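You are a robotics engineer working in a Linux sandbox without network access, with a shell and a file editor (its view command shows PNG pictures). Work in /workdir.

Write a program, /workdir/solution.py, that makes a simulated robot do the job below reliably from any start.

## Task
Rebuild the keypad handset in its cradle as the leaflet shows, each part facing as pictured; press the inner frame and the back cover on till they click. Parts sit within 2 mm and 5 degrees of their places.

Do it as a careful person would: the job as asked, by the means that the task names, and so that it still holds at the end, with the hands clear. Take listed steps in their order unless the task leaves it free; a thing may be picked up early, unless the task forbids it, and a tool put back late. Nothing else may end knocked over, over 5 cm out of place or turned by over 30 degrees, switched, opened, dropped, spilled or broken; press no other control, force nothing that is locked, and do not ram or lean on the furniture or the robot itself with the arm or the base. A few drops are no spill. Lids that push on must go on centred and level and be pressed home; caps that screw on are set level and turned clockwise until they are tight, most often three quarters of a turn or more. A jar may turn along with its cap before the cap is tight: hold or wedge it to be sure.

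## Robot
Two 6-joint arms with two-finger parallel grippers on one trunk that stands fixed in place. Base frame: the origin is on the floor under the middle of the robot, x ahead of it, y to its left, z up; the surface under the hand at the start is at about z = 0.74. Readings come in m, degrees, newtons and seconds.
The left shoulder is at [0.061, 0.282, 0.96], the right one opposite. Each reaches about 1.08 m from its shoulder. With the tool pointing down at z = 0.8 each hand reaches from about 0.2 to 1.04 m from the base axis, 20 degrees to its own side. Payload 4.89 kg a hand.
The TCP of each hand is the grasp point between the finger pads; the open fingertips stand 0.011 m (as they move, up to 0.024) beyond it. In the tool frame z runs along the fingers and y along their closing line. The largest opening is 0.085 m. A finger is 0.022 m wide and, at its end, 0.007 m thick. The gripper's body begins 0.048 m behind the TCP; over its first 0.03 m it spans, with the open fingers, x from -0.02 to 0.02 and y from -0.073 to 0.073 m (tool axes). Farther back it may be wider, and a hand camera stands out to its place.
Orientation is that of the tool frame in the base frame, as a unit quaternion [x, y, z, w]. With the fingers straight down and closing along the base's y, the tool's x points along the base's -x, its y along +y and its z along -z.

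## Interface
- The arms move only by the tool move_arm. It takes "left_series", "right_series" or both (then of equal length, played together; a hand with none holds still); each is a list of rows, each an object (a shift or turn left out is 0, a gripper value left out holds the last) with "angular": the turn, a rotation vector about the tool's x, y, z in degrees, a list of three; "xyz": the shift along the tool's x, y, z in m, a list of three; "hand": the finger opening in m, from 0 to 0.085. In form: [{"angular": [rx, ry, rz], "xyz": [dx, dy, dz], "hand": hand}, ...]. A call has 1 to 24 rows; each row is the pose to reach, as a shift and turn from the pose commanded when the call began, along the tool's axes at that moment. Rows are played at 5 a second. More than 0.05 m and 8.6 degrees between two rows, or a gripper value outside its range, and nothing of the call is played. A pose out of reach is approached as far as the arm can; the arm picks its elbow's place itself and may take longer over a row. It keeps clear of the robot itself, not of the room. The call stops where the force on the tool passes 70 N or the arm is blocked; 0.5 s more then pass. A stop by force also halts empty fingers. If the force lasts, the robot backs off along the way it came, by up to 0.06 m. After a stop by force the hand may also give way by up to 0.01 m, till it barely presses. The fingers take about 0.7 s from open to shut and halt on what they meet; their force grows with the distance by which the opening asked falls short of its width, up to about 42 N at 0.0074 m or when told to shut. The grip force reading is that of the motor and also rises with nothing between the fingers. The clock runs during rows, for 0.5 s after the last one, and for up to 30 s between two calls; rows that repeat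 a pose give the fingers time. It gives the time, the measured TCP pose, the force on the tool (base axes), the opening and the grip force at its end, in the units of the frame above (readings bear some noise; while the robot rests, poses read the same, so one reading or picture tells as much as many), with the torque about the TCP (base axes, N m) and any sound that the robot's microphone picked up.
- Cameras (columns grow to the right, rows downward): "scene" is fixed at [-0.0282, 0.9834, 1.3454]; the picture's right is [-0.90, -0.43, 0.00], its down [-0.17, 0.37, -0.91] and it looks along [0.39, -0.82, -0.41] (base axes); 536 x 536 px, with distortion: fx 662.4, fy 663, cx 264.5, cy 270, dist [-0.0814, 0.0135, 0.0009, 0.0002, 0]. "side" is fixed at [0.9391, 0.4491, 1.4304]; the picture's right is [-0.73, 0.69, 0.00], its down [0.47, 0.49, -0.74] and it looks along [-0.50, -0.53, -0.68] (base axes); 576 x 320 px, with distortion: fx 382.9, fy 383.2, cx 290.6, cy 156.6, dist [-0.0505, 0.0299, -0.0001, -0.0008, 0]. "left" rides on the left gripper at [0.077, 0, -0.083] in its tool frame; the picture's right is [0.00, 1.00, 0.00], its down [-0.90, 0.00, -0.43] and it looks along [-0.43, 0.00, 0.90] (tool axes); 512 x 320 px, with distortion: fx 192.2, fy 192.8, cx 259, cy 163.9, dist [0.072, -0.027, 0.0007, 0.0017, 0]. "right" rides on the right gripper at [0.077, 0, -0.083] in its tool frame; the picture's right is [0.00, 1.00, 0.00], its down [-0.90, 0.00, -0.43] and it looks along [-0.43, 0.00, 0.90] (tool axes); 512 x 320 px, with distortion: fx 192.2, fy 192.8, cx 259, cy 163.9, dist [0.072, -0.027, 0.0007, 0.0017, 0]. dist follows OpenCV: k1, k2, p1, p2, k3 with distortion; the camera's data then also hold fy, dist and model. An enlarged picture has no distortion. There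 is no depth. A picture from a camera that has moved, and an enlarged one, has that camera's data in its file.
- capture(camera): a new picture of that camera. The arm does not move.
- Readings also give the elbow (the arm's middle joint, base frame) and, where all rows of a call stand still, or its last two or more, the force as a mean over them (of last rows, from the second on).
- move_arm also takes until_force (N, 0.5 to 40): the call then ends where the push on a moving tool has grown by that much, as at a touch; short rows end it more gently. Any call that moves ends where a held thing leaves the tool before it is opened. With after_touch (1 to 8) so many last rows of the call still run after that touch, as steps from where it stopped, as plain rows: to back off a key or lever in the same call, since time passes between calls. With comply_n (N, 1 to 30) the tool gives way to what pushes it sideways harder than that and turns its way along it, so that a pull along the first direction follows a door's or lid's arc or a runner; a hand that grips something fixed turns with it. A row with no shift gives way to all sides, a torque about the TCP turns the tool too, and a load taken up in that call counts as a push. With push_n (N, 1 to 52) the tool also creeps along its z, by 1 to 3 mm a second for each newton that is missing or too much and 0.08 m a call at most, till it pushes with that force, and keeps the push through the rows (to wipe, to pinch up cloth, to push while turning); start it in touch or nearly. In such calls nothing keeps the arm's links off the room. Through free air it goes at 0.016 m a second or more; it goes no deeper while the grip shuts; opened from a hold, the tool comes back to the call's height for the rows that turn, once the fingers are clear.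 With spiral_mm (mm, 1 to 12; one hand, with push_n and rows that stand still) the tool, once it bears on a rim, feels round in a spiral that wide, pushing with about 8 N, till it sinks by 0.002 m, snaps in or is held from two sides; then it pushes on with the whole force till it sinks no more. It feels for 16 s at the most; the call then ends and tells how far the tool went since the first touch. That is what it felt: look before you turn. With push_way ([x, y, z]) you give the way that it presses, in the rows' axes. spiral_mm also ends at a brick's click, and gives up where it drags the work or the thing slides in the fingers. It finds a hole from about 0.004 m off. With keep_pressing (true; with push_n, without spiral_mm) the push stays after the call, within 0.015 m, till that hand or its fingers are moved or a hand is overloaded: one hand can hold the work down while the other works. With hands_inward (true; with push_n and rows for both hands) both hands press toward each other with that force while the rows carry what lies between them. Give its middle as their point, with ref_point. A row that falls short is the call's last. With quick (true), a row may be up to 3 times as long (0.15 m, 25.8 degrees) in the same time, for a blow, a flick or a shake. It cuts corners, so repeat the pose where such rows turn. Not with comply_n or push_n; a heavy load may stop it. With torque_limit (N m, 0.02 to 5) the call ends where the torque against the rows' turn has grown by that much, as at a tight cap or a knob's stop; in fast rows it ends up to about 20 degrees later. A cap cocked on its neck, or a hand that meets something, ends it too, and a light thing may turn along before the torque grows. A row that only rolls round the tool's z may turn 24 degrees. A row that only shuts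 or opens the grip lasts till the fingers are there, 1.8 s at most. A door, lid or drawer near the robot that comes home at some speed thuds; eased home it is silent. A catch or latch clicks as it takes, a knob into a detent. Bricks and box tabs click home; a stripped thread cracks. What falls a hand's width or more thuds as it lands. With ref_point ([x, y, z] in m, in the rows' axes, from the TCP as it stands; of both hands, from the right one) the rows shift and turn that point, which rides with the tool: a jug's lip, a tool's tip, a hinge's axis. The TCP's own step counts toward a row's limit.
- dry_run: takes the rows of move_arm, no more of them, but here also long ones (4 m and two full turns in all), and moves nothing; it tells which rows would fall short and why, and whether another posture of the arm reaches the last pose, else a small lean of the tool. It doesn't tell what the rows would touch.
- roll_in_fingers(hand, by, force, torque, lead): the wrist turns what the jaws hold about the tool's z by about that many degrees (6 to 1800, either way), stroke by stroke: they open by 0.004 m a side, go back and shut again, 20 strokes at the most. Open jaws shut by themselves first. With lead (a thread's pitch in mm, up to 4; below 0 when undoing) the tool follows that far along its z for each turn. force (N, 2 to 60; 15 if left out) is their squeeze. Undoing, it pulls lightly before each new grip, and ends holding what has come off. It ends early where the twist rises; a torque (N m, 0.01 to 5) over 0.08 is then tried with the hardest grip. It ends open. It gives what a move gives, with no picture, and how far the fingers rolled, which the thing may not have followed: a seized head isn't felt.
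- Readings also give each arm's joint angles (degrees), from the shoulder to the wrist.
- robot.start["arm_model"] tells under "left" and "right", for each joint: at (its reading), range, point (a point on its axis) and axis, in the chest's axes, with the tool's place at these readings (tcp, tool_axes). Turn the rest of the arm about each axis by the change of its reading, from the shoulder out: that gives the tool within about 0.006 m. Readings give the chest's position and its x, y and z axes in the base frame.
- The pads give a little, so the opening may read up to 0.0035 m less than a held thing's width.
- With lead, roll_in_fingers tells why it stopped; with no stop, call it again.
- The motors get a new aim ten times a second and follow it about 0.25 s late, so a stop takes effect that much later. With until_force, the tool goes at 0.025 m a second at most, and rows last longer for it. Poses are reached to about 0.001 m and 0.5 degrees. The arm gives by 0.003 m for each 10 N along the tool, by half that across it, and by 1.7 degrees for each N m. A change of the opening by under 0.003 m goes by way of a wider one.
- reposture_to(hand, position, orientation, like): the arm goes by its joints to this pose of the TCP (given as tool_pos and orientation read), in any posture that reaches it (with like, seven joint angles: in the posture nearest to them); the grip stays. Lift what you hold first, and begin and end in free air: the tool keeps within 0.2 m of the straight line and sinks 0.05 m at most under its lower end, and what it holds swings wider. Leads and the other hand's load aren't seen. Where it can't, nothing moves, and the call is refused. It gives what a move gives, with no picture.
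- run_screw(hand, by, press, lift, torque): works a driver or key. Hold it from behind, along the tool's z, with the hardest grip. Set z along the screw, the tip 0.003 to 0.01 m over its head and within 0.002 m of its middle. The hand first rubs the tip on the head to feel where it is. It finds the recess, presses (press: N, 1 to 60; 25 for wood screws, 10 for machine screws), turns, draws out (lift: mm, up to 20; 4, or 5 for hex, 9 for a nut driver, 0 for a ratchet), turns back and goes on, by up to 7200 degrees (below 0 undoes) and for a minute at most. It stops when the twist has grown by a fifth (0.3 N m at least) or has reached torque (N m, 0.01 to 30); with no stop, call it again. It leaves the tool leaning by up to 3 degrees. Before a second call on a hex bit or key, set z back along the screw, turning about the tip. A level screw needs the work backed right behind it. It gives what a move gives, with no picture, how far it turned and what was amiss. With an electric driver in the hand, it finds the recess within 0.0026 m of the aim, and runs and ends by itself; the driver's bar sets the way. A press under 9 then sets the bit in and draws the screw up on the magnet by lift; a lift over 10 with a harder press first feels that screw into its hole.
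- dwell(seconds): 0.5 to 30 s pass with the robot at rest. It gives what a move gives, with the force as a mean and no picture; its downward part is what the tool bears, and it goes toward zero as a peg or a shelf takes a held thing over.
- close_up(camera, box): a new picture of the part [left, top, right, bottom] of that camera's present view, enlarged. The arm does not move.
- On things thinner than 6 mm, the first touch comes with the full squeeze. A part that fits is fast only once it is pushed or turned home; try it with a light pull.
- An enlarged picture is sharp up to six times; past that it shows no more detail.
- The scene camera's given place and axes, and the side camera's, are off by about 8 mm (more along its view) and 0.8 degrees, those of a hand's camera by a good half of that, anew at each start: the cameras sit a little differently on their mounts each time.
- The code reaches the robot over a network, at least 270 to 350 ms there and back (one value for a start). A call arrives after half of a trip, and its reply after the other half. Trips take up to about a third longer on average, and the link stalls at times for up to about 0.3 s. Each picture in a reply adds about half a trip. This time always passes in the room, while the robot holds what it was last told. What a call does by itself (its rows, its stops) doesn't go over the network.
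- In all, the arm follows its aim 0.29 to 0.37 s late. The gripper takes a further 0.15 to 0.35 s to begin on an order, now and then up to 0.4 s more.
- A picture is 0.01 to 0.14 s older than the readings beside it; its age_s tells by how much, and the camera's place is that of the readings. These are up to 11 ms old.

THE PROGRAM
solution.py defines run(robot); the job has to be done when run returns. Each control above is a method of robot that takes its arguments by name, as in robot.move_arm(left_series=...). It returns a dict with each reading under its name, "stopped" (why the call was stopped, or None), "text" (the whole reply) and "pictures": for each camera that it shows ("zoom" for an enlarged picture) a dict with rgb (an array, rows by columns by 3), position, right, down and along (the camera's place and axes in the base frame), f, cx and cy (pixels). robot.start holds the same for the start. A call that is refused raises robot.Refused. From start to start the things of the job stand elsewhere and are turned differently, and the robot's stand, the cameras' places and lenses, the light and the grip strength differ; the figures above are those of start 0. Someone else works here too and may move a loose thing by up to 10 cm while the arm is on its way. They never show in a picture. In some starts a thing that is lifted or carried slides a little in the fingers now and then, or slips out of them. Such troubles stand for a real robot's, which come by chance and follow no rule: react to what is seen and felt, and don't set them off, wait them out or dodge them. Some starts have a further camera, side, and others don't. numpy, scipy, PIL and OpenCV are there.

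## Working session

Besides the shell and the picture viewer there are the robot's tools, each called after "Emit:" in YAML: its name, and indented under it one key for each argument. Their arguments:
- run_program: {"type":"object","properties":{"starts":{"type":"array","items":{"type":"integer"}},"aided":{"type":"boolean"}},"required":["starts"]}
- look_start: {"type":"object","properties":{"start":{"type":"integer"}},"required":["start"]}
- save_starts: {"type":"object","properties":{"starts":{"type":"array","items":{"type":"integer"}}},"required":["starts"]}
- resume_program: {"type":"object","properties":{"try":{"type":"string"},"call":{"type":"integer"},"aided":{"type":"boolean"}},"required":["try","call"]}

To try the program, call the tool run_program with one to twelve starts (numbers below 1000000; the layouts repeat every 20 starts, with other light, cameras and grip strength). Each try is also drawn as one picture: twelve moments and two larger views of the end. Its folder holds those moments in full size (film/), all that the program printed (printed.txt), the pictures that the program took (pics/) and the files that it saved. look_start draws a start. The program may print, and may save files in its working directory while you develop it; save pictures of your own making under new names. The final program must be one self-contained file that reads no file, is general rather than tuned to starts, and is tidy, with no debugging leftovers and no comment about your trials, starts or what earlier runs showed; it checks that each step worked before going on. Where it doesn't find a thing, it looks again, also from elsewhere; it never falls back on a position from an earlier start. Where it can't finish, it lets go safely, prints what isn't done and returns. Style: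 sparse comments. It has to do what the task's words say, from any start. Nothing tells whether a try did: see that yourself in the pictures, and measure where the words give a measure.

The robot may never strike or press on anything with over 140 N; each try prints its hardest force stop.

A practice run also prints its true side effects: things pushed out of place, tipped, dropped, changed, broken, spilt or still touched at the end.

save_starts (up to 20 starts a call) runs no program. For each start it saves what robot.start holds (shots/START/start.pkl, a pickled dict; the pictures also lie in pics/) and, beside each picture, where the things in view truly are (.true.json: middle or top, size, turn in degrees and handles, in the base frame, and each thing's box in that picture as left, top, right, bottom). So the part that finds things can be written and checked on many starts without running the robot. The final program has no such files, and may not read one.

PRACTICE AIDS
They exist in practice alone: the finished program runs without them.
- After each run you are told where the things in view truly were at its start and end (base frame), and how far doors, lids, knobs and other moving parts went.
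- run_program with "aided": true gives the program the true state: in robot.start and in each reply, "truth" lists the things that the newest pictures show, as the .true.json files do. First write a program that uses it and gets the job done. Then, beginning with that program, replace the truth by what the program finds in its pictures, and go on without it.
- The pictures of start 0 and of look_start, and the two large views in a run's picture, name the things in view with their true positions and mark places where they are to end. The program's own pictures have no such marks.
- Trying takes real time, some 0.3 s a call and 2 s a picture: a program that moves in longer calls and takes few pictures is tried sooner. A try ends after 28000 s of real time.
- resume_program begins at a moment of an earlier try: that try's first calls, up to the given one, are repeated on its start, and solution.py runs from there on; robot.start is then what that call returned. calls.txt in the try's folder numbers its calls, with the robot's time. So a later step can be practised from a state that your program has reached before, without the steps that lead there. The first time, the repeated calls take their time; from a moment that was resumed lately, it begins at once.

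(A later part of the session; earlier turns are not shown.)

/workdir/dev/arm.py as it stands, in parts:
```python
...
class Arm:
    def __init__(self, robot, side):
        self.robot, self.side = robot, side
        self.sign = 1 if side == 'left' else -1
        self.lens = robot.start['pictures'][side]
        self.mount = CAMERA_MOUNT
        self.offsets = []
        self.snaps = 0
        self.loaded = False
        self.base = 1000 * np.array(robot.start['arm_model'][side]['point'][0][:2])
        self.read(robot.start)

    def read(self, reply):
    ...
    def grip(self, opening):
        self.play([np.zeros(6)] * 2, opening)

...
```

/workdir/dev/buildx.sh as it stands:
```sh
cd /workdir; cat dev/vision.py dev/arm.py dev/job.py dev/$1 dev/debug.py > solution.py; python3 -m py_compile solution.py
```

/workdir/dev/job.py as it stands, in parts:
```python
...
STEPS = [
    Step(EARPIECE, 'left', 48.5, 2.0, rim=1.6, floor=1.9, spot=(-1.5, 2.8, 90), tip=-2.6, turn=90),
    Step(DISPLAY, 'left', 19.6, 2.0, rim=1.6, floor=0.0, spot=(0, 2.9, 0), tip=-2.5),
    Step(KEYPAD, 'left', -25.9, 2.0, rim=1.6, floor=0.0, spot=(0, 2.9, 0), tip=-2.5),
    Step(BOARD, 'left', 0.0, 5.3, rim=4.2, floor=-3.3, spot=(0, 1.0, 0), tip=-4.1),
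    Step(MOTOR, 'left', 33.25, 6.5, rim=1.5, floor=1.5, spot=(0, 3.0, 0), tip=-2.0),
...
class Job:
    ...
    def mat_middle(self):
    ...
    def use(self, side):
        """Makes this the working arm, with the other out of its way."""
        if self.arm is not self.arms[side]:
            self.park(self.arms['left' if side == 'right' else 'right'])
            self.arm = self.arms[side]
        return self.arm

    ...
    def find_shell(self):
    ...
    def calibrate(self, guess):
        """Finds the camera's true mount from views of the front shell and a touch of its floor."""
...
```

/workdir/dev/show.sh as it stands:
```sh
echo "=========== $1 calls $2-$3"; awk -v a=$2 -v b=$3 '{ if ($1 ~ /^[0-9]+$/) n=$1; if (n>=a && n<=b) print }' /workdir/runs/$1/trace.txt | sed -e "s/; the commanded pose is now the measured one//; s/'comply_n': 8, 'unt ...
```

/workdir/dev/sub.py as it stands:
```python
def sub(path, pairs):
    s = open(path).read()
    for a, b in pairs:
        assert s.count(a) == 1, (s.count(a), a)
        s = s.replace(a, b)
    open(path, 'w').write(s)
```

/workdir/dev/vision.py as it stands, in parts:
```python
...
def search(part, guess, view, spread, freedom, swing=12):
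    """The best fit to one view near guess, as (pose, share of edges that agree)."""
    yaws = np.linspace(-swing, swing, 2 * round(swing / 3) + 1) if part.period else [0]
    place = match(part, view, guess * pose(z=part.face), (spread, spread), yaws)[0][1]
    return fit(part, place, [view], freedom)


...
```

```bash
cd /workdir; cat > /tmp/drops.py <<'E'
import re,glob,collections,sys
import numpy as np
R=collections.defaultdict(list)
for f in sorted(glob.glob('runs/0[0-9][0-9]_*/log.txt')):
    drop=None
    for l in open(f):
        m=re.search(r'DROP <\[([^\]]*)\]',l)
        if m: drop=[float(x) for x in m.group(1).split()]
        m=re.search(r'RESULT ([a-zA-Z ]+?) (None|<\[([^\]]*)\] \[([^\]]*)\]>)',l)
        if m and drop:
            res=None if m.group(2)=='None' else [float(x) for x in (m.group(3)+' '+m.group(4)).split()]
            R[m.group(1)].append((f.split('/')[1],drop,res)); drop=None
for k,v in R.items():
    bad=[x for x in v if x[2] is None or max(abs(x[2][0]),abs(x[2][1]))>1.6 or np.hypot(x[2][3],x[2][4])>4]
    print(k,len(v),'bad',len(bad),'none',sum(x[2] is None for x in v),'drop h',np.percentile([x[1][2] for x in v],[5,50,95]).round(1))
    if k=='earpiece':
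        for x in v: print('  ',x[0],x[1],x[2])
E
python3 /tmp/drops.py | cut -c1-140
```

```text
earpiece 39 bad 11 none 1 drop h [5.  5.6 6.5]
   020_start11 [0.03, 0.06, 5.65] [-0.18, -0.04, 0.38, 0.47, 0.7, 0.62]
   020_start12 [-0.21, 0.22, 5.84] [0.41, -0.34, 0.56, 0.35, 0.9, -0.8]
   020_start13 [-0.05, 0.4, 5.56] [0.51, 0.17, 0.02, 0.02, -1.12, -0.28]
   020_start14 [-0.08, -0.24, 5.91] [0.07, 0.04, 0.45, -0.25, -1.87, -0.01]
   020_start15 [0.04, 0.5, 4.85] [0.22, -0.05, 0.61, 0.38, 0.17, -0.25]
   020_start16 [0.08, 0.04, 5.43] [-0.12, 0.42, 1.05, 1.46, 1.0, 1.06]
   020_start17 [-0.03, -0.08, 5.2] [0.52, 0.27, 0.28, 0.39, 0.57, -0.27]
   020_start2 [-0.15, -0.04, 5.28] [0.08, 0.54, 1.21, -0.98, 0.8, -0.09]
   020_start6 [0.2, 0.05, 5.68] [0.19, -0.05, 0.92, -1.72, 0.55, -0.59]
   020_start7 [0.2, 0.01, 5.6] [-0.02, -0.13, 0.05, -0.19, -0.26, -0.74]
   020_start8 [-0.21, 0.3, 5.58] [0.66, 0.21, 0.13, 0.44, -1.49, 0.27]
   020_start9 [-0.24, -0.14, 5.28] [0.08, 0.3, 0.36, 0.3, 1.9, 0.09]
   027_start20 [-0.18, 0.06, 5.88] [0.16, -0.23, 0.52, -0.25, -0.98, -0.17]
   027_start21 [-0.34, -0.22, 5.55] [-1.17, 2.41, 1.3, 6.86, 6.89, 15.87]
   027_start23 [-0.41, -0.18, 5.18] [0.05, -0.1, 0.29, 0.01, -0.43, 1.12]
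   027_start24 [0.35, 0.11, 5.76] [0.05, 0.51, 0.92, -0.12, 0.73, 0.14]
   027_start25 [-0.25, 0.09, 6.44] [-1.32, 1.12, 1.55, -0.91, 12.23, -10.99]
   027_start26 [-0.12, -0.14, 4.93] [-3.64, 0.43, 2.0, 0.04, 18.24, 1.23]
   027_start27 [-0.04, 0.2, 5.69] [0.91, 0.02, 2.26, -1.42, -10.4, -7.67]
   027_start28 [-0.2, 0.12, 5.17] [-0.49, 0.05, 0.72, 0.23, 0.43, 0.31]
   027_start29 [0.27, -0.02, 5.24] [0.12, 0.39, 0.18, 0.29, -1.63, 0.14]
   030_start40 [0.01, -0.14, 5.33] [0.85, -0.15, -0.59, 0.42, -0.01, -0.36]
   030_start41 [0.04, -0.39, 4.96] [-2.46, 0.23, 1.38, 0.17, 15.4, 1.83]
   030_start42 [0.11, 0.22, 5.78] [0.13, 0.12, 0.88, -1.08, 1.03, -0.71]
   030_start43 [0.07, -0.21, 5.64] [-0.15, 0.22, 0.59, -0.69, 0.75, -0.05]
   030_start45 [0.07, 0.04, 5.78] [0.2, 0.19, 0.15, 0.16, -0.41, -2.54]
   030_start47 [-0.26, -0.37, 5.32] [-2.44, 0.02, 1.16, -0.2, 16.48, -0.03]
   035_start48 [0.12, 0.02, 5.19] [-1.99, 0.29, 1.65, 0.11, 15.33, -0.65]
   035_start49 [-0.26, 0.09, 5.65] [-2.05, 0.51, 1.4, -0.01, 14.24, -0.05]
   035_start50 [0.25, -0.04, 5.94] [-2.21, 0.26, 1.01, -0.01, 16.01, -0.11]
   035_start51 [0.36, 0.29, 5.88] None
   035_start52 [0.07, 0.05, 6.1] [0.21, 0.24, 0.35, 0.21, 0.87, 1.24]
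   035_start53 [-0.06, -0.16, 5.35] [-2.56, -0.04, 1.85, 0.4, 16.18, 2.35]
   035_start54 [-0.18, 0.11, 6.07] [0.48, 0.05, -0.51, 0.28, 0.28, 1.89]
   035_start55 [-0.25, 0.16, 6.65] [-0.18, -0.47, 0.55, 0.37, 0.26, 0.34]
   035_start56 [0.12, 0.27, 5.44] [0.21, 0.39, 0.48, 0.05, 0.02, -0.7]
   035_start57 [0.08, -0.01, 6.79] [0.31, 0.08, 0.15, 0.55, 1.35, 0.79]
   035_start58 [-0.29, -0.08, 5.82] [0.34, 0.4, 0.49, 0.23, 0.42, -0.66]
   035_start59 [-0.17, 0.3, 5.47] [0.21, 0.02, 0.62, -0.36, 0.17, -0.52]
display 43 bad 2 none 0 drop h [2.8 3.4 4. ]
keypad 44 bad 4 none 0 drop h [2.8 3.2 4. ]
vibration motor 34 bad 3 none 0 drop h [3.7 4.4 5.1]
lens 34 bad 2 none 0 drop h [2.9 3.5 3.9]
loudspeaker 36 bad 7 none 0 drop h [ 3.4  3.9 10.2]
SIM card 45 bad 16 none 0 drop h [6.1 6.7 7.5]
```

```bash
cd /workdir; cp dev/job.py dev/job_v7.py; cp dev/arm.py dev/arm_v7.py; python3 - <<'E'
exec(open('/workdir/dev/sub.py').read())
sub('/workdir/dev/arm.py', [('''        self.loaded = False
        self.grip(self.opening + 4.5)
''','''        """Opens a crack first, so that the fingers guide the part as it falls."""
        self.loaded = False
        for more in (0.8, 3.7):
            self.grip(self.opening + more)
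''')])
E
cat > dev/e12.py <<'E'

del STEPS[3:]
Job.centre = lambda self, home: None
_prep = Job.prepare
def _prepare(self):
    self.middle = self.mat_middle()
    self.use('left')
    self.shell = self.calibrate(self.find_shell())
    self.cruise = self.shell.p[2] + 52
Job.prepare = _prepare
E
sh dev/buildx.sh e12.py
```

```text
(no output)
```

Emit:
run_program:
  starts: [48,49,50,51,53,41,47,21,25,26]
  aided: true

```text
start 48: the program ran to its end; ended at 231 s after 134 calls; force stops 0; side effects: none; picture: runs/036_start48/film.png
truly, at the start (base frame, m): white keypad middle [0.463, 0.145, 0.756], turned -90.0 degrees; silver display middle [0.563, 0.145, 0.756], turned -90.0 degrees; small black earpiece middle [0.588, 0.215, 0.756], turned -90.0 degrees; green main board middle [0.513, 0.295, 0.756], turned -90.0 degrees; square phone camera middle [0.513, 0.215, 0.758], turned -90.0 degrees; round vibration motor middle [0.438, 0.215, 0.757], turned -90.0 degrees; gold loudspeaker middle [0.593, -0.12, 0.757], turned -90.0 degrees; orange sim card middle [0.528, -0.12, 0.755], turned -90.0 degrees; yellow battery middle [0.443, -0.12, 0.758], turned -90.0 degrees; grey inner frame middle [0.513, -0.045, 0.759], turned -90.0 degrees; blue back cover middle [0.471, -0.262, 0.755], turned 38.0 degrees; blue front shell middle [0.513, 0.05, 0.767], turned -90.0 degrees; aluminium cradle middle [0.513, 0.05, 0.757], turned -90.0 degrees; green work board middle [0.513, 0.05, 0.747], turned -90.0 degrees; keypad phone leaflet middle [0.784, 0.011, 0.873], turned -90.0 degrees
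truly, at the end (base frame, m): white keypad middle [0.487, 0.049, 0.765], turned -90.0 degrees; silver display middle [0.532, 0.05, 0.765], turned -90.0 degrees; small black earpiece middle [0.561, 0.049, 0.765], turned -91.0 degrees; green main board middle [0.513, 0.295, 0.756], turned -90.0 degrees; square phone camera middle [0.513, 0.215, 0.758], turned -90.0 degrees; round vibration motor middle [0.438, 0.215, 0.757], turned -90.0 degrees; gold loudspeaker middle [0.593, -0.12, 0.757], turned -90.0 degrees; orange sim card middle [0.528, -0.12, 0.755], turned -90.0 degrees; yellow battery middle [0.443, -0.12, 0.758], turned -90.0 degrees; grey inner frame middle [0.513, -0.045, 0.759], turned -90.0 degrees; blue back cover middle [0.471, -0.262, 0.755], turned 38.0 degrees

start 49: the program ran to its end; ended at 228 s after 129 calls; force stops 0; side effects: none; picture: runs/036_start49/film.png
truly, at the start (base frame, m): white keypad middle [0.463, 0.095, 0.756], turned -90.0 degrees; silver display middle [0.563, 0.095, 0.756], turned -90.0 degrees; small black earpiece middle [0.588, 0.165, 0.756], turned -90.0 degrees; green main board middle [0.513, 0.245, 0.756], turned -90.0 degrees; square phone camera middle [0.513, 0.165, 0.758], turned -90.0 degrees; round vibration motor middle [0.438, 0.165, 0.757], turned -90.0 degrees; gold loudspeaker middle [0.593, -0.17, 0.757], turned -90.0 degrees; orange sim card middle [0.528, -0.17, 0.755], turned -90.0 degrees; yellow battery middle [0.443, -0.17, 0.758], turned -90.0 degrees; grey inner frame middle [0.513, -0.095, 0.759], turned -90.0 degrees; blue back cover middle [0.479, -0.284, 0.755], turned -14.0 degrees; blue front shell middle [0.513, 0.0, 0.767], turned -90.0 degrees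; aluminium cradle middle [0.513, 0.0, 0.757], turned -90.0 degrees; green work board middle [0.513, 0.0, 0.747], turned -90.0 degrees; keypad phone leaflet middle [0.809, 0.005, 0.873], turned -87.0 degrees
truly, at the end (base frame, m): white keypad middle [0.487, 0.0, 0.765], turned -90.0 degrees; silver display middle [0.532, 0.0, 0.765], turned -90.0 degrees; small black earpiece middle [0.562, 0.0, 0.765], turned -91.0 degrees; green main board middle [0.513, 0.245, 0.756], turned -90.0 degrees; square phone camera middle [0.513, 0.165, 0.758], turned -90.0 degrees; round vibration motor middle [0.438, 0.165, 0.757], turned -90.0 degrees; gold loudspeaker middle [0.593, -0.17, 0.757], turned -90.0 degrees; orange sim card middle [0.528, -0.17, 0.755], turned -90.0 degrees; yellow battery middle [0.443, -0.17, 0.758], turned -90.0 degrees; grey inner frame middle [0.513, -0.095, 0.759], turned -90.0 degrees; blue back cover middle [0.479, -0.284, 0.755], turned -14.0 degrees

start 50: the program ran to its end; ended at 218 s after 128 calls; force stops 0; side effects: none; picture: runs/036_start50/film.png
truly, at the start (base frame, m): white keypad middle [0.463, 0.145, 0.756], turned -90.0 degrees; silver display middle [0.563, 0.145, 0.756], turned -90.0 degrees; small black earpiece middle [0.588, 0.215, 0.756], turned -90.0 degrees; green main board middle [0.513, 0.295, 0.756], turned -90.0 degrees; square phone camera middle [0.513, 0.215, 0.758], turned -90.0 degrees; round vibration motor middle [0.438, 0.215, 0.757], turned -90.0 degrees; gold loudspeaker middle [0.593, -0.12, 0.757], turned -90.0 degrees; orange sim card middle [0.528, -0.12, 0.755], turned -90.0 degrees; yellow battery middle [0.443, -0.12, 0.758], turned -90.0 degrees;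 grey inner frame middle [0.513, -0.045, 0.759], turned -90.0 degrees; blue back cover middle [0.631, -0.201, 0.755], turned -1.0 degrees; blue front shell middle [0.513, 0.05, 0.767], turned -90.0 degrees; aluminium cradle middle [0.513, 0.05, 0.757], turned -90.0 degrees; keypad phone leaflet middle [0.811, 0.006, 0.873], turned -93.0 degrees; green work board middle [0.513, 0.05, 0.747], turned -90.0 degrees
truly, at the end (base frame, m): white keypad middle [0.487, 0.05, 0.765], turned -90.0 degrees; silver display middle [0.532, 0.05, 0.765], turned -90.0 degrees; small black earpiece middle [0.561, 0.05, 0.765], turned -90.0 degrees; green main board middle [0.513, 0.295, 0.756], turned -90.0 degrees; square phone camera middle [0.513, 0.215, 0.758], turned -90.0 degrees; round vibration motor middle [0.438, 0.215, 0.757], turned -90.0 degrees; gold loudspeaker middle [0.593, -0.12, 0.757], turned -90.0 degrees; orange sim card middle [0.528, -0.12, 0.755], turned -90.0 degrees; yellow battery middle [0.443, -0.12, 0.758], turned -90.0 degrees; grey inner frame middle [0.513, -0.045, 0.759], turned -90.0 degrees; blue back cover middle [0.631, -0.201, 0.755], turned -1.0 degrees

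start 51: the program ran to its end; ended at 231 s after 141 calls; force stops 0; side effects: none; picture: runs/036_start51/film.png
truly, at the start (base frame, m): white keypad middle [0.363, 0.095, 0.756], turned -90.0 degrees; silver display middle [0.463, 0.095, 0.756], turned -90.0 degrees; small black earpiece middle [0.488, 0.165, 0.756], turned -90.0 degrees; green main board middle [0.413, 0.245, 0.756], turned -90.0 degrees; square phone camera middle [0.413, 0.165, 0.758], turned -90.0 degrees; round vibration motor middle [0.338, 0.165, 0.757], turned -90.0 degrees; gold loudspeaker middle [0.493, -0.17, 0.757], turned -90.0 degrees; orange sim card middle [0.428, -0.17, 0.755], turned -90.0 degrees; yellow battery middle [0.343, -0.17, 0.758], turned -90.0 degrees; grey inner frame middle [0.413, -0.095, 0.759], turned -90.0 degrees; blue back cover middle [0.507, -0.272, 0.755], turned 146.0 degrees; keypad phone leaflet middle [0.703, 0.046, 0.873], turned -93.0 degrees
truly, at the end (base frame, m): white keypad middle [0.387, 0.0, 0.765], turned -90.0 degrees; silver display middle [0.433, 0.0, 0.765], turned -91.0 degrees; small black earpiece middle [0.461, 0.0, 0.765], turned -89.0 degrees; green main board middle [0.413, 0.245, 0.756], turned -90.0 degrees; square phone camera middle [0.413, 0.165, 0.758], turned -90.0 degrees; round vibration motor middle [0.338, 0.165, 0.757], turned -90.0 degrees; gold loudspeaker middle [0.493, -0.17, 0.757], turned -90.0 degrees; orange sim card middle [0.428, -0.17, 0.755], turned -90.0 degrees; yellow battery middle [0.343, -0.17, 0.758], turned -90.0 degrees; grey inner frame middle [0.413, -0.095, 0.759], turned -90.0 degrees; blue back cover middle [0.507, -0.272, 0.755], turned 146.0 degrees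; keypad phone leaflet middle [0.703, 0.046, 0.873], turned -93.0 degrees

start 53: the program ran to its end; ended at 222 s after 126 calls; force stops 0; side effects: none; picture: runs/036_start53/film.png
truly, at the start (base frame, m): white keypad middle [0.363, 0.145, 0.756], turned -90.0 degrees; silver display middle [0.463, 0.145, 0.756], turned -90.0 degrees; small black earpiece middle [0.488, 0.215, 0.756], turned -90.0 degrees; green main board middle [0.413, 0.295, 0.756], turned -90.0 degrees; square phone camera middle [0.413, 0.215, 0.758], turned -90.0 degrees; round vibration motor middle [0.338, 0.215, 0.757], turned -90.0 degrees; gold loudspeaker middle [0.493, -0.12, 0.757], turned -90.0 degrees; orange sim card middle [0.428, -0.12, 0.755], turned -90.0 degrees; yellow battery middle [0.343, -0.12, 0.758], turned -90.0 degrees; grey inner frame middle [0.413, -0.045, 0.759], turned -90.0 degrees; blue back cover middle [0.393, -0.265, 0.755], turned -161.0 degrees; keypad phone leaflet middle [0.707, 0.07, 0.873], turned -82.0 degrees; blue front shell middle [0.413, 0.05, 0.767], turned -90.0 degrees; aluminium cradle middle [0.413, 0.05, 0.757], turned -90.0 degrees; green work board middle [0.413, 0.05, 0.747], turned -90.0 degrees; yellow spares carton middle [0.917, -0.422, 0.815], turned -86.0 degrees
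truly, at the end (base frame, m): white keypad middle [0.387, 0.05, 0.765], turned -90.0 degrees; silver display middle [0.432, 0.051, 0.765], turned -90.0 degrees; small black earpiece middle [0.461, 0.05, 0.765], turned -90.0 degrees; green main board middle [0.413, 0.295, 0.756], turned -90.0 degrees; square phone camera middle [0.413, 0.215, 0.758], turned -90.0 degrees; round vibration motor middle [0.338, 0.215, 0.757], turned -90.0 degrees; gold loudspeaker middle [0.493, -0.12, 0.757], turned -90.0 degrees; orange sim card middle [0.428, -0.12, 0.755], turned -90.0 degrees; yellow battery middle [0.343, -0.12, 0.758], turned -90.0 degrees; grey inner frame middle [0.413, -0.045, 0.759], turned -90.0 degrees; blue back cover middle [0.393, -0.265, 0.755], turned -161.0 degrees

start 41: the program ran to its end; ended at 219 s after 127 calls; force stops 0; side effects: none; picture: runs/036_start41/film.png
truly, at the start (base frame, m): white keypad middle [0.363, 0.145, 0.756], turned -90.0 degrees; silver display middle [0.463, 0.145, 0.756], turned -90.0 degrees; small black earpiece middle [0.488, 0.215, 0.756], turned -90.0 degrees; green main board middle [0.413, 0.295, 0.756], turned -90.0 degrees; square phone camera middle [0.413, 0.215, 0.758], turned -90.0 degrees; round vibration motor middle [0.338, 0.215, 0.757], turned -90.0 degrees; gold loudspeaker middle [0.493, -0.12, 0.757], turned -90.0 degrees; orange sim card middle [0.428, -0.12, 0.755], turned -90.0 degrees; yellow battery middle [0.343, -0.12, 0.758], turned -90.0 degrees; grey inner frame middle [0.413, -0.045, 0.759], turned -90.0 degrees; blue back cover middle [0.399, -0.234, 0.755], turned 8.0 degrees; keypad phone leaflet middle [0.706, -0.022, 0.873], turned -103.0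 degrees; blue front shell middle [0.413, 0.05, 0.767], turned -90.0 degrees; aluminium cradle middle [0.413, 0.05, 0.757], turned -90.0 degrees; green work board middle [0.413, 0.05, 0.747], turned -90.0 degrees
truly, at the end (base frame, m): white keypad middle [0.387, 0.05, 0.765], turned -90.0 degrees; silver display middle [0.432, 0.05, 0.765], turned -90.0 degrees; small black earpiece middle [0.462, 0.05, 0.765], turned -90.0 degrees; green main board middle [0.413, 0.295, 0.756], turned -90.0 degrees; square phone camera middle [0.413, 0.215, 0.758], turned -90.0 degrees; round vibration motor middle [0.338, 0.215, 0.757], turned -90.0 degrees; gold loudspeaker middle [0.493, -0.12, 0.757], turned -90.0 degrees; orange sim card middle [0.428, -0.12, 0.755], turned -90.0 degrees; yellow battery middle [0.343, -0.12, 0.758], turned -90.0 degrees; grey inner frame middle [0.413, -0.045, 0.759], turned -90.0 degrees; blue back cover middle [0.399, -0.234, 0.755], turned 7.0 degrees; keypad phone leaflet middle [0.706, -0.022, 0.873], turned -103.0 degrees

start 47: the program ran to its end; ended at 212 s after 130 calls; force stops 0; side effects: none; picture: runs/036_start47/film.png
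truly, at the start (base frame, m): white keypad middle [0.363, 0.145, 0.756], turned -90.0 degrees; silver display middle [0.463, 0.145, 0.756], turned -90.0 degrees; small black earpiece middle [0.488, 0.215, 0.756], turned -90.0 degrees; green main board middle [0.413, 0.295, 0.756], turned -90.0 degrees; square phone camera middle [0.413, 0.215, 0.758], turned -90.0 degrees; round vibration motor middle [0.338, 0.215, 0.757], turned -90.0 degrees; gold loudspeaker middle [0.493, -0.12, 0.757], turned -90.0 degrees; orange sim card middle [0.428, -0.12, 0.755], turned -90.0 degrees; yellow battery middle [0.343, -0.12, 0.758], turned -90.0 degrees; grey inner frame middle [0.413, -0.045, 0.759], turned -90.0 degrees; blue back cover middle [0.369, -0.265, 0.755], turned -170.0 degrees; keypad phone leaflet middle [0.703, 0.076, 0.873], turned -91.0 degrees; yellow spares carton middle [0.917, -0.422, 0.815], turned -86.0 degrees; white spares carton middle [0.92, -0.415, 0.785], turned -93.0 degrees; teal spares carton middle [0.918, -0.42, 0.755], turned -88.0 degrees; blue front shell middle [0.413, 0.05, 0.767], turned -90.0 degrees
truly, at the end (base frame, m): white keypad middle [0.387, 0.05, 0.765], turned -90.0 degrees; silver display middle [0.433, 0.05, 0.765], turned -90.0 degrees; small black earpiece middle [0.461, 0.05, 0.765], turned -87.0 degrees; green main board middle [0.413, 0.295, 0.756], turned -90.0 degrees; square phone camera middle [0.413, 0.215, 0.758], turned -90.0 degrees; round vibration motor middle [0.338, 0.215, 0.757], turned -90.0 degrees; gold loudspeaker middle [0.493, -0.12, 0.757], turned -90.0 degrees; orange sim card middle [0.428, -0.12, 0.755], turned -90.0 degrees; yellow battery middle [0.343, -0.12, 0.758], turned -90.0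 degrees; grey inner frame middle [0.413, -0.045, 0.759], turned -90.0 degrees; blue back cover middle [0.369, -0.265, 0.755], turned -171.0 degrees

start 21: the program ran to its end; ended at 2037 s after 1029 calls; force stops 0; side effects: none; picture: runs/036_start21/film.png
truly, at the start (base frame, m): white keypad middle [0.363, 0.145, 0.756], turned -90.0 degrees; silver display middle [0.463, 0.145, 0.756], turned -90.0 degrees; small black earpiece middle [0.488, 0.215, 0.756], turned -90.0 degrees; green main board middle [0.413, 0.295, 0.756], turned -90.0 degrees; square phone camera middle [0.413, 0.215, 0.758], turned -90.0 degrees; round vibration motor middle [0.338, 0.215, 0.757], turned -90.0 degrees; gold loudspeaker middle [0.493, -0.12, 0.757], turned -90.0 degrees; orange sim card middle [0.428, -0.12, 0.755], turned -90.0 degrees; yellow battery middle [0.343, -0.12, 0.758], turned -90.0 degrees; grey inner frame middle [0.413, -0.045, 0.759], turned -90.0 degrees; blue back cover middle [0.399, -0.234, 0.755], turned 8.0 degrees; keypad phone leaflet middle [0.706, -0.022, 0.873], turned -103.0 degrees; yellow spares carton middle [0.917, -0.422, 0.815], turned -86.0 degrees; white spares carton middle [0.92, -0.415, 0.785], turned -93.0 degrees; teal spares carton middle [0.918, -0.42, 0.755], turned -88.0 degrees; blue front shell middle [0.413, 0.05, 0.767], turned -90.0 degrees
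truly, at the end (base frame, m): white keypad middle [0.363, 0.145, 0.756], turned -90.0 degrees; silver display middle [0.463, 0.145, 0.756], turned -90.0 degrees; small black earpiece middle [0.46, 0.05, 0.768], turned -89.0 degrees; green main board middle [0.413, 0.295, 0.756], turned -90.0 degrees; square phone camera middle [0.413, 0.215, 0.758], turned -90.0 degrees; round vibration motor middle [0.338, 0.215, 0.757], turned -90.0 degrees; gold loudspeaker middle [0.493, -0.12, 0.757], turned -90.0 degrees; orange sim card middle [0.428, -0.12, 0.755], turned -90.0 degrees; yellow battery middle [0.343, -0.12, 0.758], turned -90.0 degrees; grey inner frame middle [0.413, -0.045, 0.759], turned -90.0 degrees; blue back cover middle [0.399, -0.234, 0.755], turned 7.0 degrees; keypad phone leaflet middle [0.706, -0.022, 0.873], turned -103.0 degrees
Stopped: the earpiece could not be brought into its place. Not fitted: earpiece, display, keypad.

start 25: the program ran to its end; ended at 221 s after 129 calls; force stops 0; side effects: none; picture: runs/036_start25/film.png
truly, at the start (base frame, m): white keypad middle [0.413, 0.045, 0.756], turned -90.0 degrees; silver display middle [0.513, 0.045, 0.756], turned -90.0 degrees; small black earpiece middle [0.538, 0.115, 0.756], turned -90.0 degrees; green main board middle [0.463, 0.195, 0.756], turned -90.0 degrees; square phone camera middle [0.463, 0.115, 0.758], turned -90.0 degrees; round vibration motor middle [0.388, 0.115, 0.757], turned -90.0 degrees; gold loudspeaker middle [0.543, -0.22, 0.757], turned -90.0 degrees; orange sim card middle [0.478, -0.22, 0.755], turned -90.0 degrees; yellow battery middle [0.393, -0.22, 0.758], turned -90.0 degrees; grey inner frame middle [0.463, -0.145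, 0.759], turned -90.0 degrees; blue back cover middle [0.568, -0.333, 0.755], turned 1.0 degrees; keypad phone leaflet middle [0.758, -0.028, 0.873], turned -94.0 degrees; blue front shell middle [0.463, -0.05, 0.767], turned -90.0 degrees; aluminium cradle middle [0.463, -0.05, 0.757], turned -90.0 degrees; green work board middle [0.463, -0.05, 0.747], turned -90.0 degrees
truly, at the end (base frame, m): white keypad middle [0.437, -0.05, 0.765], turned -90.0 degrees; silver display middle [0.483, -0.05, 0.765], turned -90.0 degrees; small black earpiece middle [0.511, -0.05, 0.765], turned -90.0 degrees; green main board middle [0.463, 0.195, 0.756], turned -90.0 degrees; square phone camera middle [0.463, 0.115, 0.758], turned -90.0 degrees; round vibration motor middle [0.388, 0.115, 0.757], turned -90.0 degrees; gold loudspeaker middle [0.543, -0.22, 0.757], turned -90.0 degrees; orange sim card middle [0.478, -0.22, 0.755], turned -90.0 degrees; yellow battery middle [0.393, -0.22, 0.758], turned -90.0 degrees; grey inner frame middle [0.463, -0.145, 0.759], turned -90.0 degrees; blue back cover middle [0.568, -0.333, 0.755], turned 1.0 degrees

start 26: the program ran to its end; ended at 210 s after 126 calls; force stops 0; side effects: none; picture: runs/036_start26/film.png
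truly, at the start (base frame, m): white keypad middle [0.563, 0.145, 0.756], turned -90.0 degrees; silver display middle [0.663, 0.145, 0.756], turned -90.0 degrees; small black earpiece middle [0.688, 0.215, 0.756], turned -90.0 degrees; green main board middle [0.613, 0.295, 0.756], turned -90.0 degrees; square phone camera middle [0.613, 0.215, 0.758], turned -90.0 degrees; round vibration motor middle [0.538, 0.215, 0.757], turned -90.0 degrees; gold loudspeaker middle [0.693, -0.12, 0.757], turned -90.0 degrees; orange sim card middle [0.628, -0.12, 0.755], turned -90.0 degrees; yellow battery middle [0.543, -0.12, 0.758], turned -90.0 degrees; grey inner frame middle [0.613, -0.045, 0.759], turned -90.0 degrees; blue back cover middle [0.632, -0.281, 0.754], turned -125.0 degrees; keypad phone leaflet middle [0.875, 0.06, 0.873], turned -88.0 degrees; blue front shell middle [0.613, 0.05, 0.767], turned -90.0 degrees; aluminium cradle middle [0.613, 0.05, 0.757], turned -90.0 degrees; green work board middle [0.613, 0.05, 0.747], turned -90.0 degrees
truly, at the end (base frame, m): white keypad middle [0.587, 0.05, 0.765], turned -90.0 degrees; silver display middle [0.633, 0.05, 0.765], turned -90.0 degrees; small black earpiece middle [0.662, 0.05, 0.765], turned -90.0 degrees; green main board middle [0.613, 0.295, 0.756], turned -90.0 degrees; square phone camera middle [0.613, 0.215, 0.758], turned -90.0 degrees; round vibration motor middle [0.538, 0.215, 0.757], turned -90.0 degrees; gold loudspeaker middle [0.693, -0.12, 0.757], turned -90.0 degrees; orange sim card middle [0.628, -0.12, 0.755], turned -90.0 degrees; yellow battery middle [0.543, -0.12, 0.758], turned -90.0 degrees; grey inner frame middle [0.613, -0.045, 0.759], turned -90.0 degrees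; blue back cover middle [0.632, -0.281, 0.754], turned -125.0 degrees
```

```bash
cd /workdir; for d in runs/036_start*; do echo $d; grep  "DROP\|RESULT\|MISS" $d/log.txt | head -6 | cut -c1-110; done; sh dev/show.sh 036_start21 30 52 | cut -c1-180
```

```text
runs/036_start21
[42 v13 80s] DROP <[ 0.33 -0.05  5.73] [ 0.16 -0.4   0.19]> [461.58  49.78 769.67] [-0.4  0.2  0.2] None
[50 v15 93s] RESULT earpiece None
[54 v17 100s] RESULT earpiece None
[162 v70 308s] MISS it was not found
[167 v72 318s] RESULT earpiece None
[173 v74 331s] RESULT earpiece None
runs/036_start25
[44 v13 83s] DROP <[-0.05  0.45  5.63] [0.44 0.   0.37]> [511.12 -49.52 769.56] [-0.6  0.1  0. ] None
[52 v15 96s] RESULT earpiece <[0.63 0.05 0.18] [0.34 0.04 0.32]>
[81 v22 144s] DROP <[-0.37  0.26  3.7 ] [0.34 0.17 0.03]> [481.89 -49.67 767.63] [ 0.4 -0.5  0. ] None
[88 v24 154s] RESULT display <[ 0.85  0.25 -0.  ] [ 0.31  0.51 -0.  ]>
[114 v31 195s] DROP <[ 0.03 -0.24  3.56] [-0.11  0.18 -0.14]> [436.87 -50.32 767.5 ] [-0.2  0.5 -0.2] None
[121 v33 204s] RESULT keypad <[0.1  0.21 0.17] [-0.08  0.84 -0.03]>
runs/036_start26
[43 v13 78s] DROP <[0.14 0.14 5.49] [0.44 0.24 0.05]> [661.36  49.92 769.22] [ 0.5 -0.2 -0.1] None
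[51 v15 91s] RESULT earpiece <[ 0.63  0.29 -0.03] [ 0.3  -1.06  0.22]>
[78 v22 135s] DROP <[-0.25  0.09  3.79] [-0.11  0.24  0.1 ]> [632.12  49.97 767.53] [-0.3  0.2 -0.6] None
[85 v24 145s] RESULT display <[0.12 0.12 0.39] [-0.05  0.39  0.32]>
[111 v31 185s] DROP <[0.02 0.04 3.31] [ 0.46 -0.18  0.02]> [586.92  49.92 767.04] [ 0.2  0.2 -0.1] None
[118 v33 194s] RESULT keypad <[-0.31 -0.12  0.51] [-0.06  1.08  0.09]>
runs/036_start41
[44 v13 83s] DROP <[-0.14  0.12  5.18] [-0.02  0.16  0.3 ]> [461.11  49.82 769.21] [ 0.4 -0.1  0.1] None
[52 v15 95s] RESULT earpiece <[0.41 0.45 0.72] [-0.11  0.65  0.35]>
[80 v22 142s] DROP <[ 0.12 -0.25  3.73] [-0.34  0.21 -0.  ]> [432.54  49.66 767.76] [-0.3  0.2  0.8] None
[87 v24 151s] RESULT display <[-0.07  0.41  0.19] [0.12 0.44 0.02]>
[112 v31 192s] DROP <[ 0.2  -0.19  3.65] [-0.11 -0.17 -0.01]> [387.    49.64 767.68] [-1.3 -0.7 -0.5] None
[119 v33 202s] RESULT keypad <[ 0.37  0.21 -0.05] [-0.22  0.75 -0.18]>
runs/036_start47
[44 v13 80s] DROP <[ 0.06 -0.2   4.98] [ 0.16 -0.57 -0.12]> [461.4   49.8  768.91] [-0.5  0.  -0.1] None
[52 v15 91s] RESULT earpiece <[-0.05  0.22  0.76] [0.85 1.39 2.88]>
[78 v22 133s] DROP <[ 0.09 -0.07  3.63] [-0.34  0.1  -0.04]> [432.62  49.89 767.56] [ 0.1 -0.1  0.2] None
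[85 v24 142s] RESULT display <[0.12 0.23 0.01] [0.12 0.66 0.05]>
[115 v31 186s] DROP <[0.03 0.28 3.66] [-0.    0.04  0.  ]> [386.98  50.21 767.59] [-0.6  0.3  0. ] None
[122 v33 195s] RESULT keypad <[ 0.22  0.09 -0.11] [ 0.06  0.33 -0.61]>
runs/036_start48
[45 v13 86s] DROP <[ 0.07 -0.28  5.05] [-0.1  -0.16  0.23]> [561.08  49.51 768.88] [-0.5  0.6 -0.3] None
[53 v15 98s] RESULT earpiece <[ 0.57 -0.02  0.04] [-0.03 -0.49 -0.54]>
[83 v22 149s] DROP <[-0.07  0.23  3.16] [-0.34  0.1   0.04]> [531.96  49.58 767.  ] [ 0.3  0.7 -0.1] None
[90 v24 158s] RESULT display <[-0.22  0.65  0.1 ] [0.07 0.82 0.06]>
[119 v31 204s] DROP <[-0.17 -0.22  3.42] [ 0.23 -0.05  0.07]> [486.2   49.2  767.25] [-0.2 -0.4 -0.1] None
[126 v33 213s] RESULT keypad <[ 0.42 -0.19 -0.2 ] [-0.09  0.6   0.25]>
runs/036_start49
[43 v13 84s] DROP <[-0.19 -0.18  5.44] [0.21 0.24 0.2 ]> [561.06  -0.08 769.27] [ 0.9  0.  -0.3] None
[51 v15 97s] RESULT earpiece <[0.42 0.43 0.59] [-0.29 -0.35 -1.16]>
[78 v22 144s] DROP <[-0.21 -0.04  2.87] [-0.46 -0.05  0.03]> [532.34   0.15 766.7 ] [-0.5  0.1  0. ] None
[85 v24 154s] RESULT display <[-0.09  0.19  0.22] [-0.02  0.45 -0.18]>
[114 v31 201s] DROP <[-0.07 -0.41  3.13] [-0.23 -0.28  0.33]> [486.94  -0.26 766.96] [ 1.  -0.4 -0.1] None
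[121 v33 210s] RESULT keypad <[0.51 0.08 0.05] [-0.16  0.68 -0.24]>
runs/036_start50
[42 v13 80s] DROP <[-0.05  0.45  5.52] [ 0.31  0.16 -0.09]> [561.18  50.19 769.35] [-0.2 -0.2  0.4] None
[50 v15 93s] RESULT earpiece <[-0.27  0.66  0.78] [0.92 1.27 0.89]>
[78 v22 140s] DROP <[ 0.16 -0.13  3.35] [-0.46  0.03 -0.  ]> [532.21  49.74 767.18] [-0.5  0.1  0.1] None
[85 v24 149s] RESULT display <[-0.08 -0.04  0.12] [-0.06  0.42  0.18]>
[113 v31 192s] DROP <[ 0.24 -0.12  3.29] [-0.23  0.18  0.03]> [486.78  49.82 767.12] [ 0.3 -0.2 -0.5] None
[120 v33 201s] RESULT keypad <[0.09 0.13 0.16] [-0.19  0.73 -0.01]>
runs/036_start51
[48 v13 87s] DROP <[-0.06  0.46  5.35] [ 0.18  0.32 -0.2 ]> [461.45   0.51 769.28] [0.4 0.  0.3] None
[56 v15 100s] RESULT earpiece <[-0.52 -0.19  1.2 ] [-0.52  1.21  0.5 ]>
[86 v22 148s] DROP <[-0.07  0.16  3.62] [-0.23  0.43 -0.34]> [432.43   0.16 767.55] [-0.2  0.9 -0.9] None
[93 v24 157s] RESULT display <[ 0.16  0.12 -0.11] [ 0.01  0.35 -0.53]>
[126 v31 206s] DROP <[-0.29  0.06  3.78] [ 0.11 -0.18 -0.32]> [386.92  -0.   767.72] [0.3 0.  0.8] None
[133 v33 215s] RESULT keypad <[-0.06  0.23 -0.22] [-0.29  0.79 -0.19]>
runs/036_start53
[40 v13 79s] DROP <[0.04 0.2  5.21] [ 0.33 -0.08 -0.13]> [461.39  49.84 769.15] [ 0.  -0.1 -0.4] None
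[48 v15 92s] RESULT earpiece <[-0.07 -0.02  0.46] [-0.03  0.91 -0.06]>
[77 v22 142s] DROP <[-0.11  0.28  2.84] [0.11 0.19 0.3 ]> [432.03  50.12 766.78] [-0.3 -0.1  1.3] None
[84 v24 151s] RESULT display <[0.01 0.22 0.51] [-0.13  0.75 -0.07]>
[111 v31 195s] DROP <[ 0.21 -0.23  3.36] [-0.57 -0.17 -0.26]> [386.71  49.85 767.29] [ 0.8  0.1 -0.2] None
[118 v33 205s] RESULT keypad <[ 0.14  0.02 -0.13] [ 0.05  0.69 -0.24]>
=========== 036_start21 calls 30-52
30 63.9 left 12 [-3.21  1.29  0.51] [ 0.07  0.28 89.65] 0.016 {} -> [488.1 215.4 813.1] [1.2, 0.1, 0.2] 0.0152 0.0 []
31 65.4 left 3 [-0.3  -0.22 24.41] [-0.08  0.08  0.19] 0.016 {} -> [486.9 214.7 788.6] [0.1, -0.4, 0.6] 0.0152 0.1 []
32 close_up {'left', 'box': [212, 164, 298, 217]} []
33 67.7 left 4 [-0.07  1.11 12.07] [0. 0. 0.] None {C} -> [488.1 215.  776.4] [0.3, 0.2, -0.2] 0.0152 0.1 []
34 69.7 left 2 [0. 0. 0.] [0. 0. 0.] 0.005 {} -> [488.  215.  776.4] [-0.1, -0.3, 0.2] 0.0083 21.5 []
35 close_up {'left', 'box': [210, 175, 296, 228]} []
      TRUE small black earpiece [488. 215. 757.] (-90.0, 0)
36 71.8 left 3 [  0.18  -0.08 -25.68] [0. 0. 0.] None {} -> [488.  215.1 802.8] [-0.2, 0.0, 0.7] 0.0083 20.8 []
37 74.0 left 5 [-165.07  -25.85   -0.32] [-0.08 -0.41 -0.14] None {} -> [462.6  50.4 800.6] [-0.2, -0.5, -0.3] 0.0083 21.1 []
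38 75.6 left 3 [-0.19 -1.39  3.71] [0.16 0.32 0.35] None {} -> [461.7  49.8 797.6] [0.1, -0.4, -0.2] 0.0083 21.5 []
39 close_up {'left', 'box': [210, 175, 296, 228]} []
      TRUE small black earpiece [462.  50. 778.] (-90.0, 0)
40 77.5 left 2 [ 0.41 -0.38  6.71] [-0.12 -0.95 -0.23] None {C} -> [460.9  50.  791.3] [-0.1, 0.2, 0.2] 0.0083 21.3 []
41 78.9 left 2 [0.16 0.16 0.18] [-0.23  0.15  0.  ] None {C} -> [460.9  50.  791. ] [0.7, 0.0, 0.1] 0.0083 21.1 []
42 80.3 left 2 [0.11 0.11 0.02] [-0.26  0.15  0.  ] None {C} -> [461.4  50.2 790.9] [-0.4, 0.2, 0.2] 0.0083 21.1 []
43 82.3 left 2 [0. 0. 0.] [0. 0. 0.] 0.009100000000000002 {} -> [461.4  50.2 791. ] [-0.5, 0.2, 0.5] 0.0091 0.0 []
44 83.7 left 2 [0. 0. 0.] [0. 0. 0.] 0.0128 {} -> [461.3  50.1 790.9] [-0.1, -0.7, 0.1] 0.0132 0.0 []
45 85.4 left 4 [ -0.12   0.08 -12.  ] [0. 0. 0.] None {C} -> [461.5  50.3 803. ] [0.4, 0.4, 0.4] 0.0132 0.0 []
46 86.6 left 1 [ -0.11   0.08 -10.93] [0. 0. 0.] None {} -> [461.2  50.4 813.1] [-0.4, 0.9, -0.2] 0.0132 0.0 []
47 90.4 left 14 [-0.57  0.05 -0.83] [ -0.13   0.76 -90.  ] 0.07 {} -> [461.2  49.4 814.6] [-0.3, 0.3, -0.1] 0.0703 0.1 []
48 close_up {'left', 'box': [212, 152, 298, 205]} []
      TRUE small black earpiece [460.  50. 768.] (-89.0, 90)
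49 92.6 left 4 [-45.13   0.54   0.87] [-0.1   0.08 -0.06] 0.07 {} -> [506.1  50.4 813.8] [-0.7, 0.0, 0.3] 0.0703 0.1 []
50 close_up {'left', 'box': [210, 95, 296, 149]} []
51 97.4 left 4 [44.76 -0.55 -0.2 ] [-0.1   0.07 -0.05] 0.07 {} -> [462.1  50.2 814.8] [-0.2, 1.0, 0.8] 0.0703 0.1 []
52 close_up {'left', 'box': [211, 151, 296, 205]} []
[32 v11 65s] before <[487.86 214.72 755.03] [ 0.    0.   -0.14]> 1.00 True 8.00
[34 v11 70s] gripped 8.30 21.50 5.40
[35 v12 70s] load <[ 0.03  0.08 -0.  ] [ 0.   -0.    0.01]> 1.00 8.30
[39 v13 76s] in hand [-0.1   0.13  0.73] 0.90 0.89 8.30
[42 v13 80s] DROP <[ 0.33 -0.05  5.73] [ 0.16 -0.4   0.19]> [461.58  49.78 769.67] [-0.4  0.2  0.2] None
[42 v13 80s] down <[ 0.33 -0.05  5.73] [ 0.16 -0.4   0.19]> [-0.4  0.2  0.2] 0
[50 v15 93s] find earpiece 2 <[478.08  41.72 763.29] [ 0.28 -0.82 -0.29]> 0.30 0.24
[50 v15 93s] find earpiece 13 <[479.25  42.23 762.95] [ 10.38 -19.49  -1.57]> 0.31 0.23
[50 v15 93s] RESULT earpiece None
```

```bash
cd /workdir; for d in runs/0[01]*; do if [ -f $d/log.txt ]; then t=$(grep -m1 -o "Step(EARPIECE.*tip=[-0-9.]*" $d/solution.py | grep -o "tip=.*"); r=$(grep -m1 "RESULT earpiece" $d/log.txt | cut -c1-90); s=$(grep -c "left the tool" $d/trace.txt); echo "$d $t slips=$s $r"; fi; done | cut -c1-150
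```

```text
runs/005_start0  slips= 
runs/006_start0  slips= 
runs/007_start0  slips= 
runs/008_start0  slips= 
runs/009_start1 tip=1.0 slips=0 [82 v20 161s] RESULT earpiece [17.43  6.77 -0.  ] [ 0.    0.   -1.16]
runs/010_start1 tip=1.0 slips=3 [74 v20 141s] RESULT earpiece [18.07  8.2   0.  ] [-0.   -0.   -0.14]
runs/011_start1  slips=0 
runs/012_start1  slips=2 
runs/013_start1  slips=0 
runs/014_start1  slips=1 
runs/015_start1 tip=-0.5 slips=0 [67 v20 126s] RESULT earpiece [ 0.19  0.28 -0.  ] [0.   0.   0.66]
runs/016_start2 tip=-0.5 slips=0 [66 v20 128s] RESULT earpiece <[0.06 0.59 0.88] [ 0.99  0.9  -0.05]> 1.00
runs/016_start3 tip=-0.5 slips=0 [67 v20 127s] RESULT earpiece <[-0.86 -0.17  0.57] [ 0.6   2.08 -0.09]> 1.00
runs/016_start4 tip=-0.5 slips=0 [66 v20 127s] RESULT earpiece <[0.13 0.39 0.87] [0.53 0.8  0.12]> 1.00
runs/017_start10 tip=-0.5 slips=0 [67 v20 123s] RESULT earpiece <[0.41 0.23 0.8 ] [ 0.42  1.09 -0.27]> 1.00
runs/017_start11 tip=-0.5 slips=1 [66 v20 127s] RESULT earpiece <[0.16 0.35 0.78] [0.6  1.29 0.03]> 1.00
runs/017_start12 tip=-0.5 slips=1 [66 v20 122s] RESULT earpiece <[0.09 0.24 0.74] [0.36 1.54 0.01]> 1.00
runs/017_start14 tip=-0.5 slips=0 [68 v20 122s] RESULT earpiece <[0.02 0.4  0.68] [-0.26 -0.68  0.09]> 1.00
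runs/017_start2 tip=-0.5 slips=0 [66 v20 129s] RESULT earpiece <[-0.02  0.58  0.92] [0.99 0.78 0.06]> 1.00
runs/017_start3 tip=-0.5 slips=0 [66 v20 127s] RESULT earpiece <[0.03 0.27 0.72] [ 0.08  1.3  -0.25]> 1.00
runs/017_start4 tip=-0.5 slips=0 [65 v20 126s] RESULT earpiece <[-0.07  0.08  0.96] [0.69 0.74 0.47]> 1.00
runs/017_start5 tip=-0.5 slips=0 [66 v20 125s] RESULT earpiece <[ 0.22 -0.1   0.69] [ 0.23  0.68 -0.32]> 1.00
runs/017_start6 tip=-0.5 slips=0 [70 v20 124s] RESULT earpiece <[-0.4   0.63  1.22] [0.84 1.72 0.23]> 1.00
runs/017_start7 tip=-0.5 slips=0 [70 v20 134s] RESULT earpiece <[0.61 0.13 0.81] [0.31 0.62 1.63]> 1.00
runs/017_start8 tip=-0.5 slips=1 [69 v20 125s] RESULT earpiece <[ 0.09 -0.24  0.49] [ 0.46 -0.34  0.59]> 1.00
runs/017_start9 tip=-0.5 slips=2 [66 v20 123s] RESULT earpiece <[0.64 0.46 0.66] [1.02 2.43 0.12]> 1.00
runs/018_start0 tip=-0.5 slips=0 
runs/018_start11 tip=-0.5 slips=0 
runs/018_start12 tip=-0.5 slips=0 
runs/018_start13 tip=-0.5 slips=0 
runs/018_start15 tip=-0.5 slips=1 
runs/018_start16 tip=-0.5 slips=0 
runs/018_start17 tip=-0.5 slips=0 
runs/018_start18 tip=-0.5 slips=0 
runs/018_start3 tip=-0.5 slips=0 
runs/018_start4 tip=-0.5 slips=0 
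runs/018_start8 tip=-0.5 slips=0 
runs/018_start9 tip=-0.5 slips=0 
runs/019_start2 tip=-0.5 slips=0 
runs/019_start3 tip=-0.5 slips=0 grep: runs/005_start0/trace.txt: No such file or directory
grep: runs/006_start0/trace.txt: No such file or directory
grep: runs/007_start0/trace.txt: No such file or directory
grep: runs/008_start0/trace.txt: No such file or directory
```

```bash
cd /workdir; for d in runs/0[0-3]*; do if [ -f $d/trace.txt ]; then grep -H "left the tool" $d/trace.txt | awk '{print $1,$2,$3,$4}' | sed 's#runs/##; s#/trace.txt##' | head -3 | tr '\n' ';'; fi; done | fold -w 200; echo; grep -l "SLID" runs/*/log.txt | while read f; do grep -H "SLID" $f | awk '{ if ($0 ~ /\[ *-?[0-9.]+ +-[1-9]/) print }' | head -1; done | cut -c1-130
```

```text
010_start1:157 268.7 left 6;010_start1:189 317.4 left 6;010_start1:369 605.2 right 3;012_start1:15 27.6 left 2;012_start1:154 261.7 left 2;014_start1:36 57.5 left 2;017_start11:79 148.7 left 3;017_sta
rt12:79 142.5 left 4;017_start8:109 184.2 left 3;017_start9:229 357.0 right 4;017_start9:278 434.1 right 4;018_start15:112 181.2 left 3;020_start11:422 718.1 right 4;020_start7:477 850.2 right 2;020_s
tart7:554 1004.0 right 3;027_start29:107 188.7 left 1;029_start31:57 114.6 left 3;029_start32:129 240.7 right 6;030_start46:1421 2562.7 right 12;031_start41:115 204.6 right 6;031_start41:157 275.2 rig
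ht 5;032_start42:126 219.8 right 6;032_start42:131 226.1 right 5;032_start42:145 250.1 right 6;032_start45:102 186.8 right 6;032_start45:126 226.9 right 6;032_start45:129 232.5 right 5;033_start42:146
 262.6 right 4;033_start42:1058 1743.3 right 4;033_start43:78 158.2 left 2;033_start43:79 159.6 left 4;033_start43:264 637.6 right 4;033_start44:396 780.3 right 8;033_start45:86 172.8 left 3;033_start
45:380 766.2 right 2;033_start45:395 791.6 right 2;033_start46:146 285.9 left 3;034_start40:307 538.1 left 4;034_start40:338 596.2 left 4;034_start42:453 953.3 right 4;034_start42:477 1021.3 right 4;0
34_start47:493 940.5 right 4;034_start47:515 1006.2 right 4;035_start55:269 443.5 right 3;035_start55:344 713.9 right 4;035_start55:372 789.6 right 4;
runs/016_start4/log.txt:[190 v58 316s] SLID <[ 5.04 -0.05 -5.03] [ -0.01 -16.13  -0.12]> 0.59
runs/017_start2/log.txt:[370 v105 604s] SLID <[-1.12  0.04  0.38] [ 0.07 -1.8   0.08]> 0.58
runs/017_start6/log.txt:[364 v101 544s] SLID <[0.69 0.01 0.29] [ 0.4  -3.96 -0.05]> 0.76
runs/027_start21/log.txt:[201 v52 329s] SLID [-0.05 -1.98  0.78] 0.95 0.51 44.10
runs/027_start25/log.txt:[197 v52 326s] SLID [-0.09 -2.72 -0.14] 0.97 0.37 44.30
runs/027_start27/log.txt:[377 v95 635s] SLID [-0.02 -3.31 -0.32] 0.80 0.12 46.10
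runs/030_start44/log.txt:[1320 v515 2475s] SLID [ 0.12 -5.54 -0.07] 0.78 0.11 50.20
runs/033_start43/log.txt:[861 v331 2004s] SLID [ 0.06 -4.47 -0.01] 0.89 0.28 50.00
```

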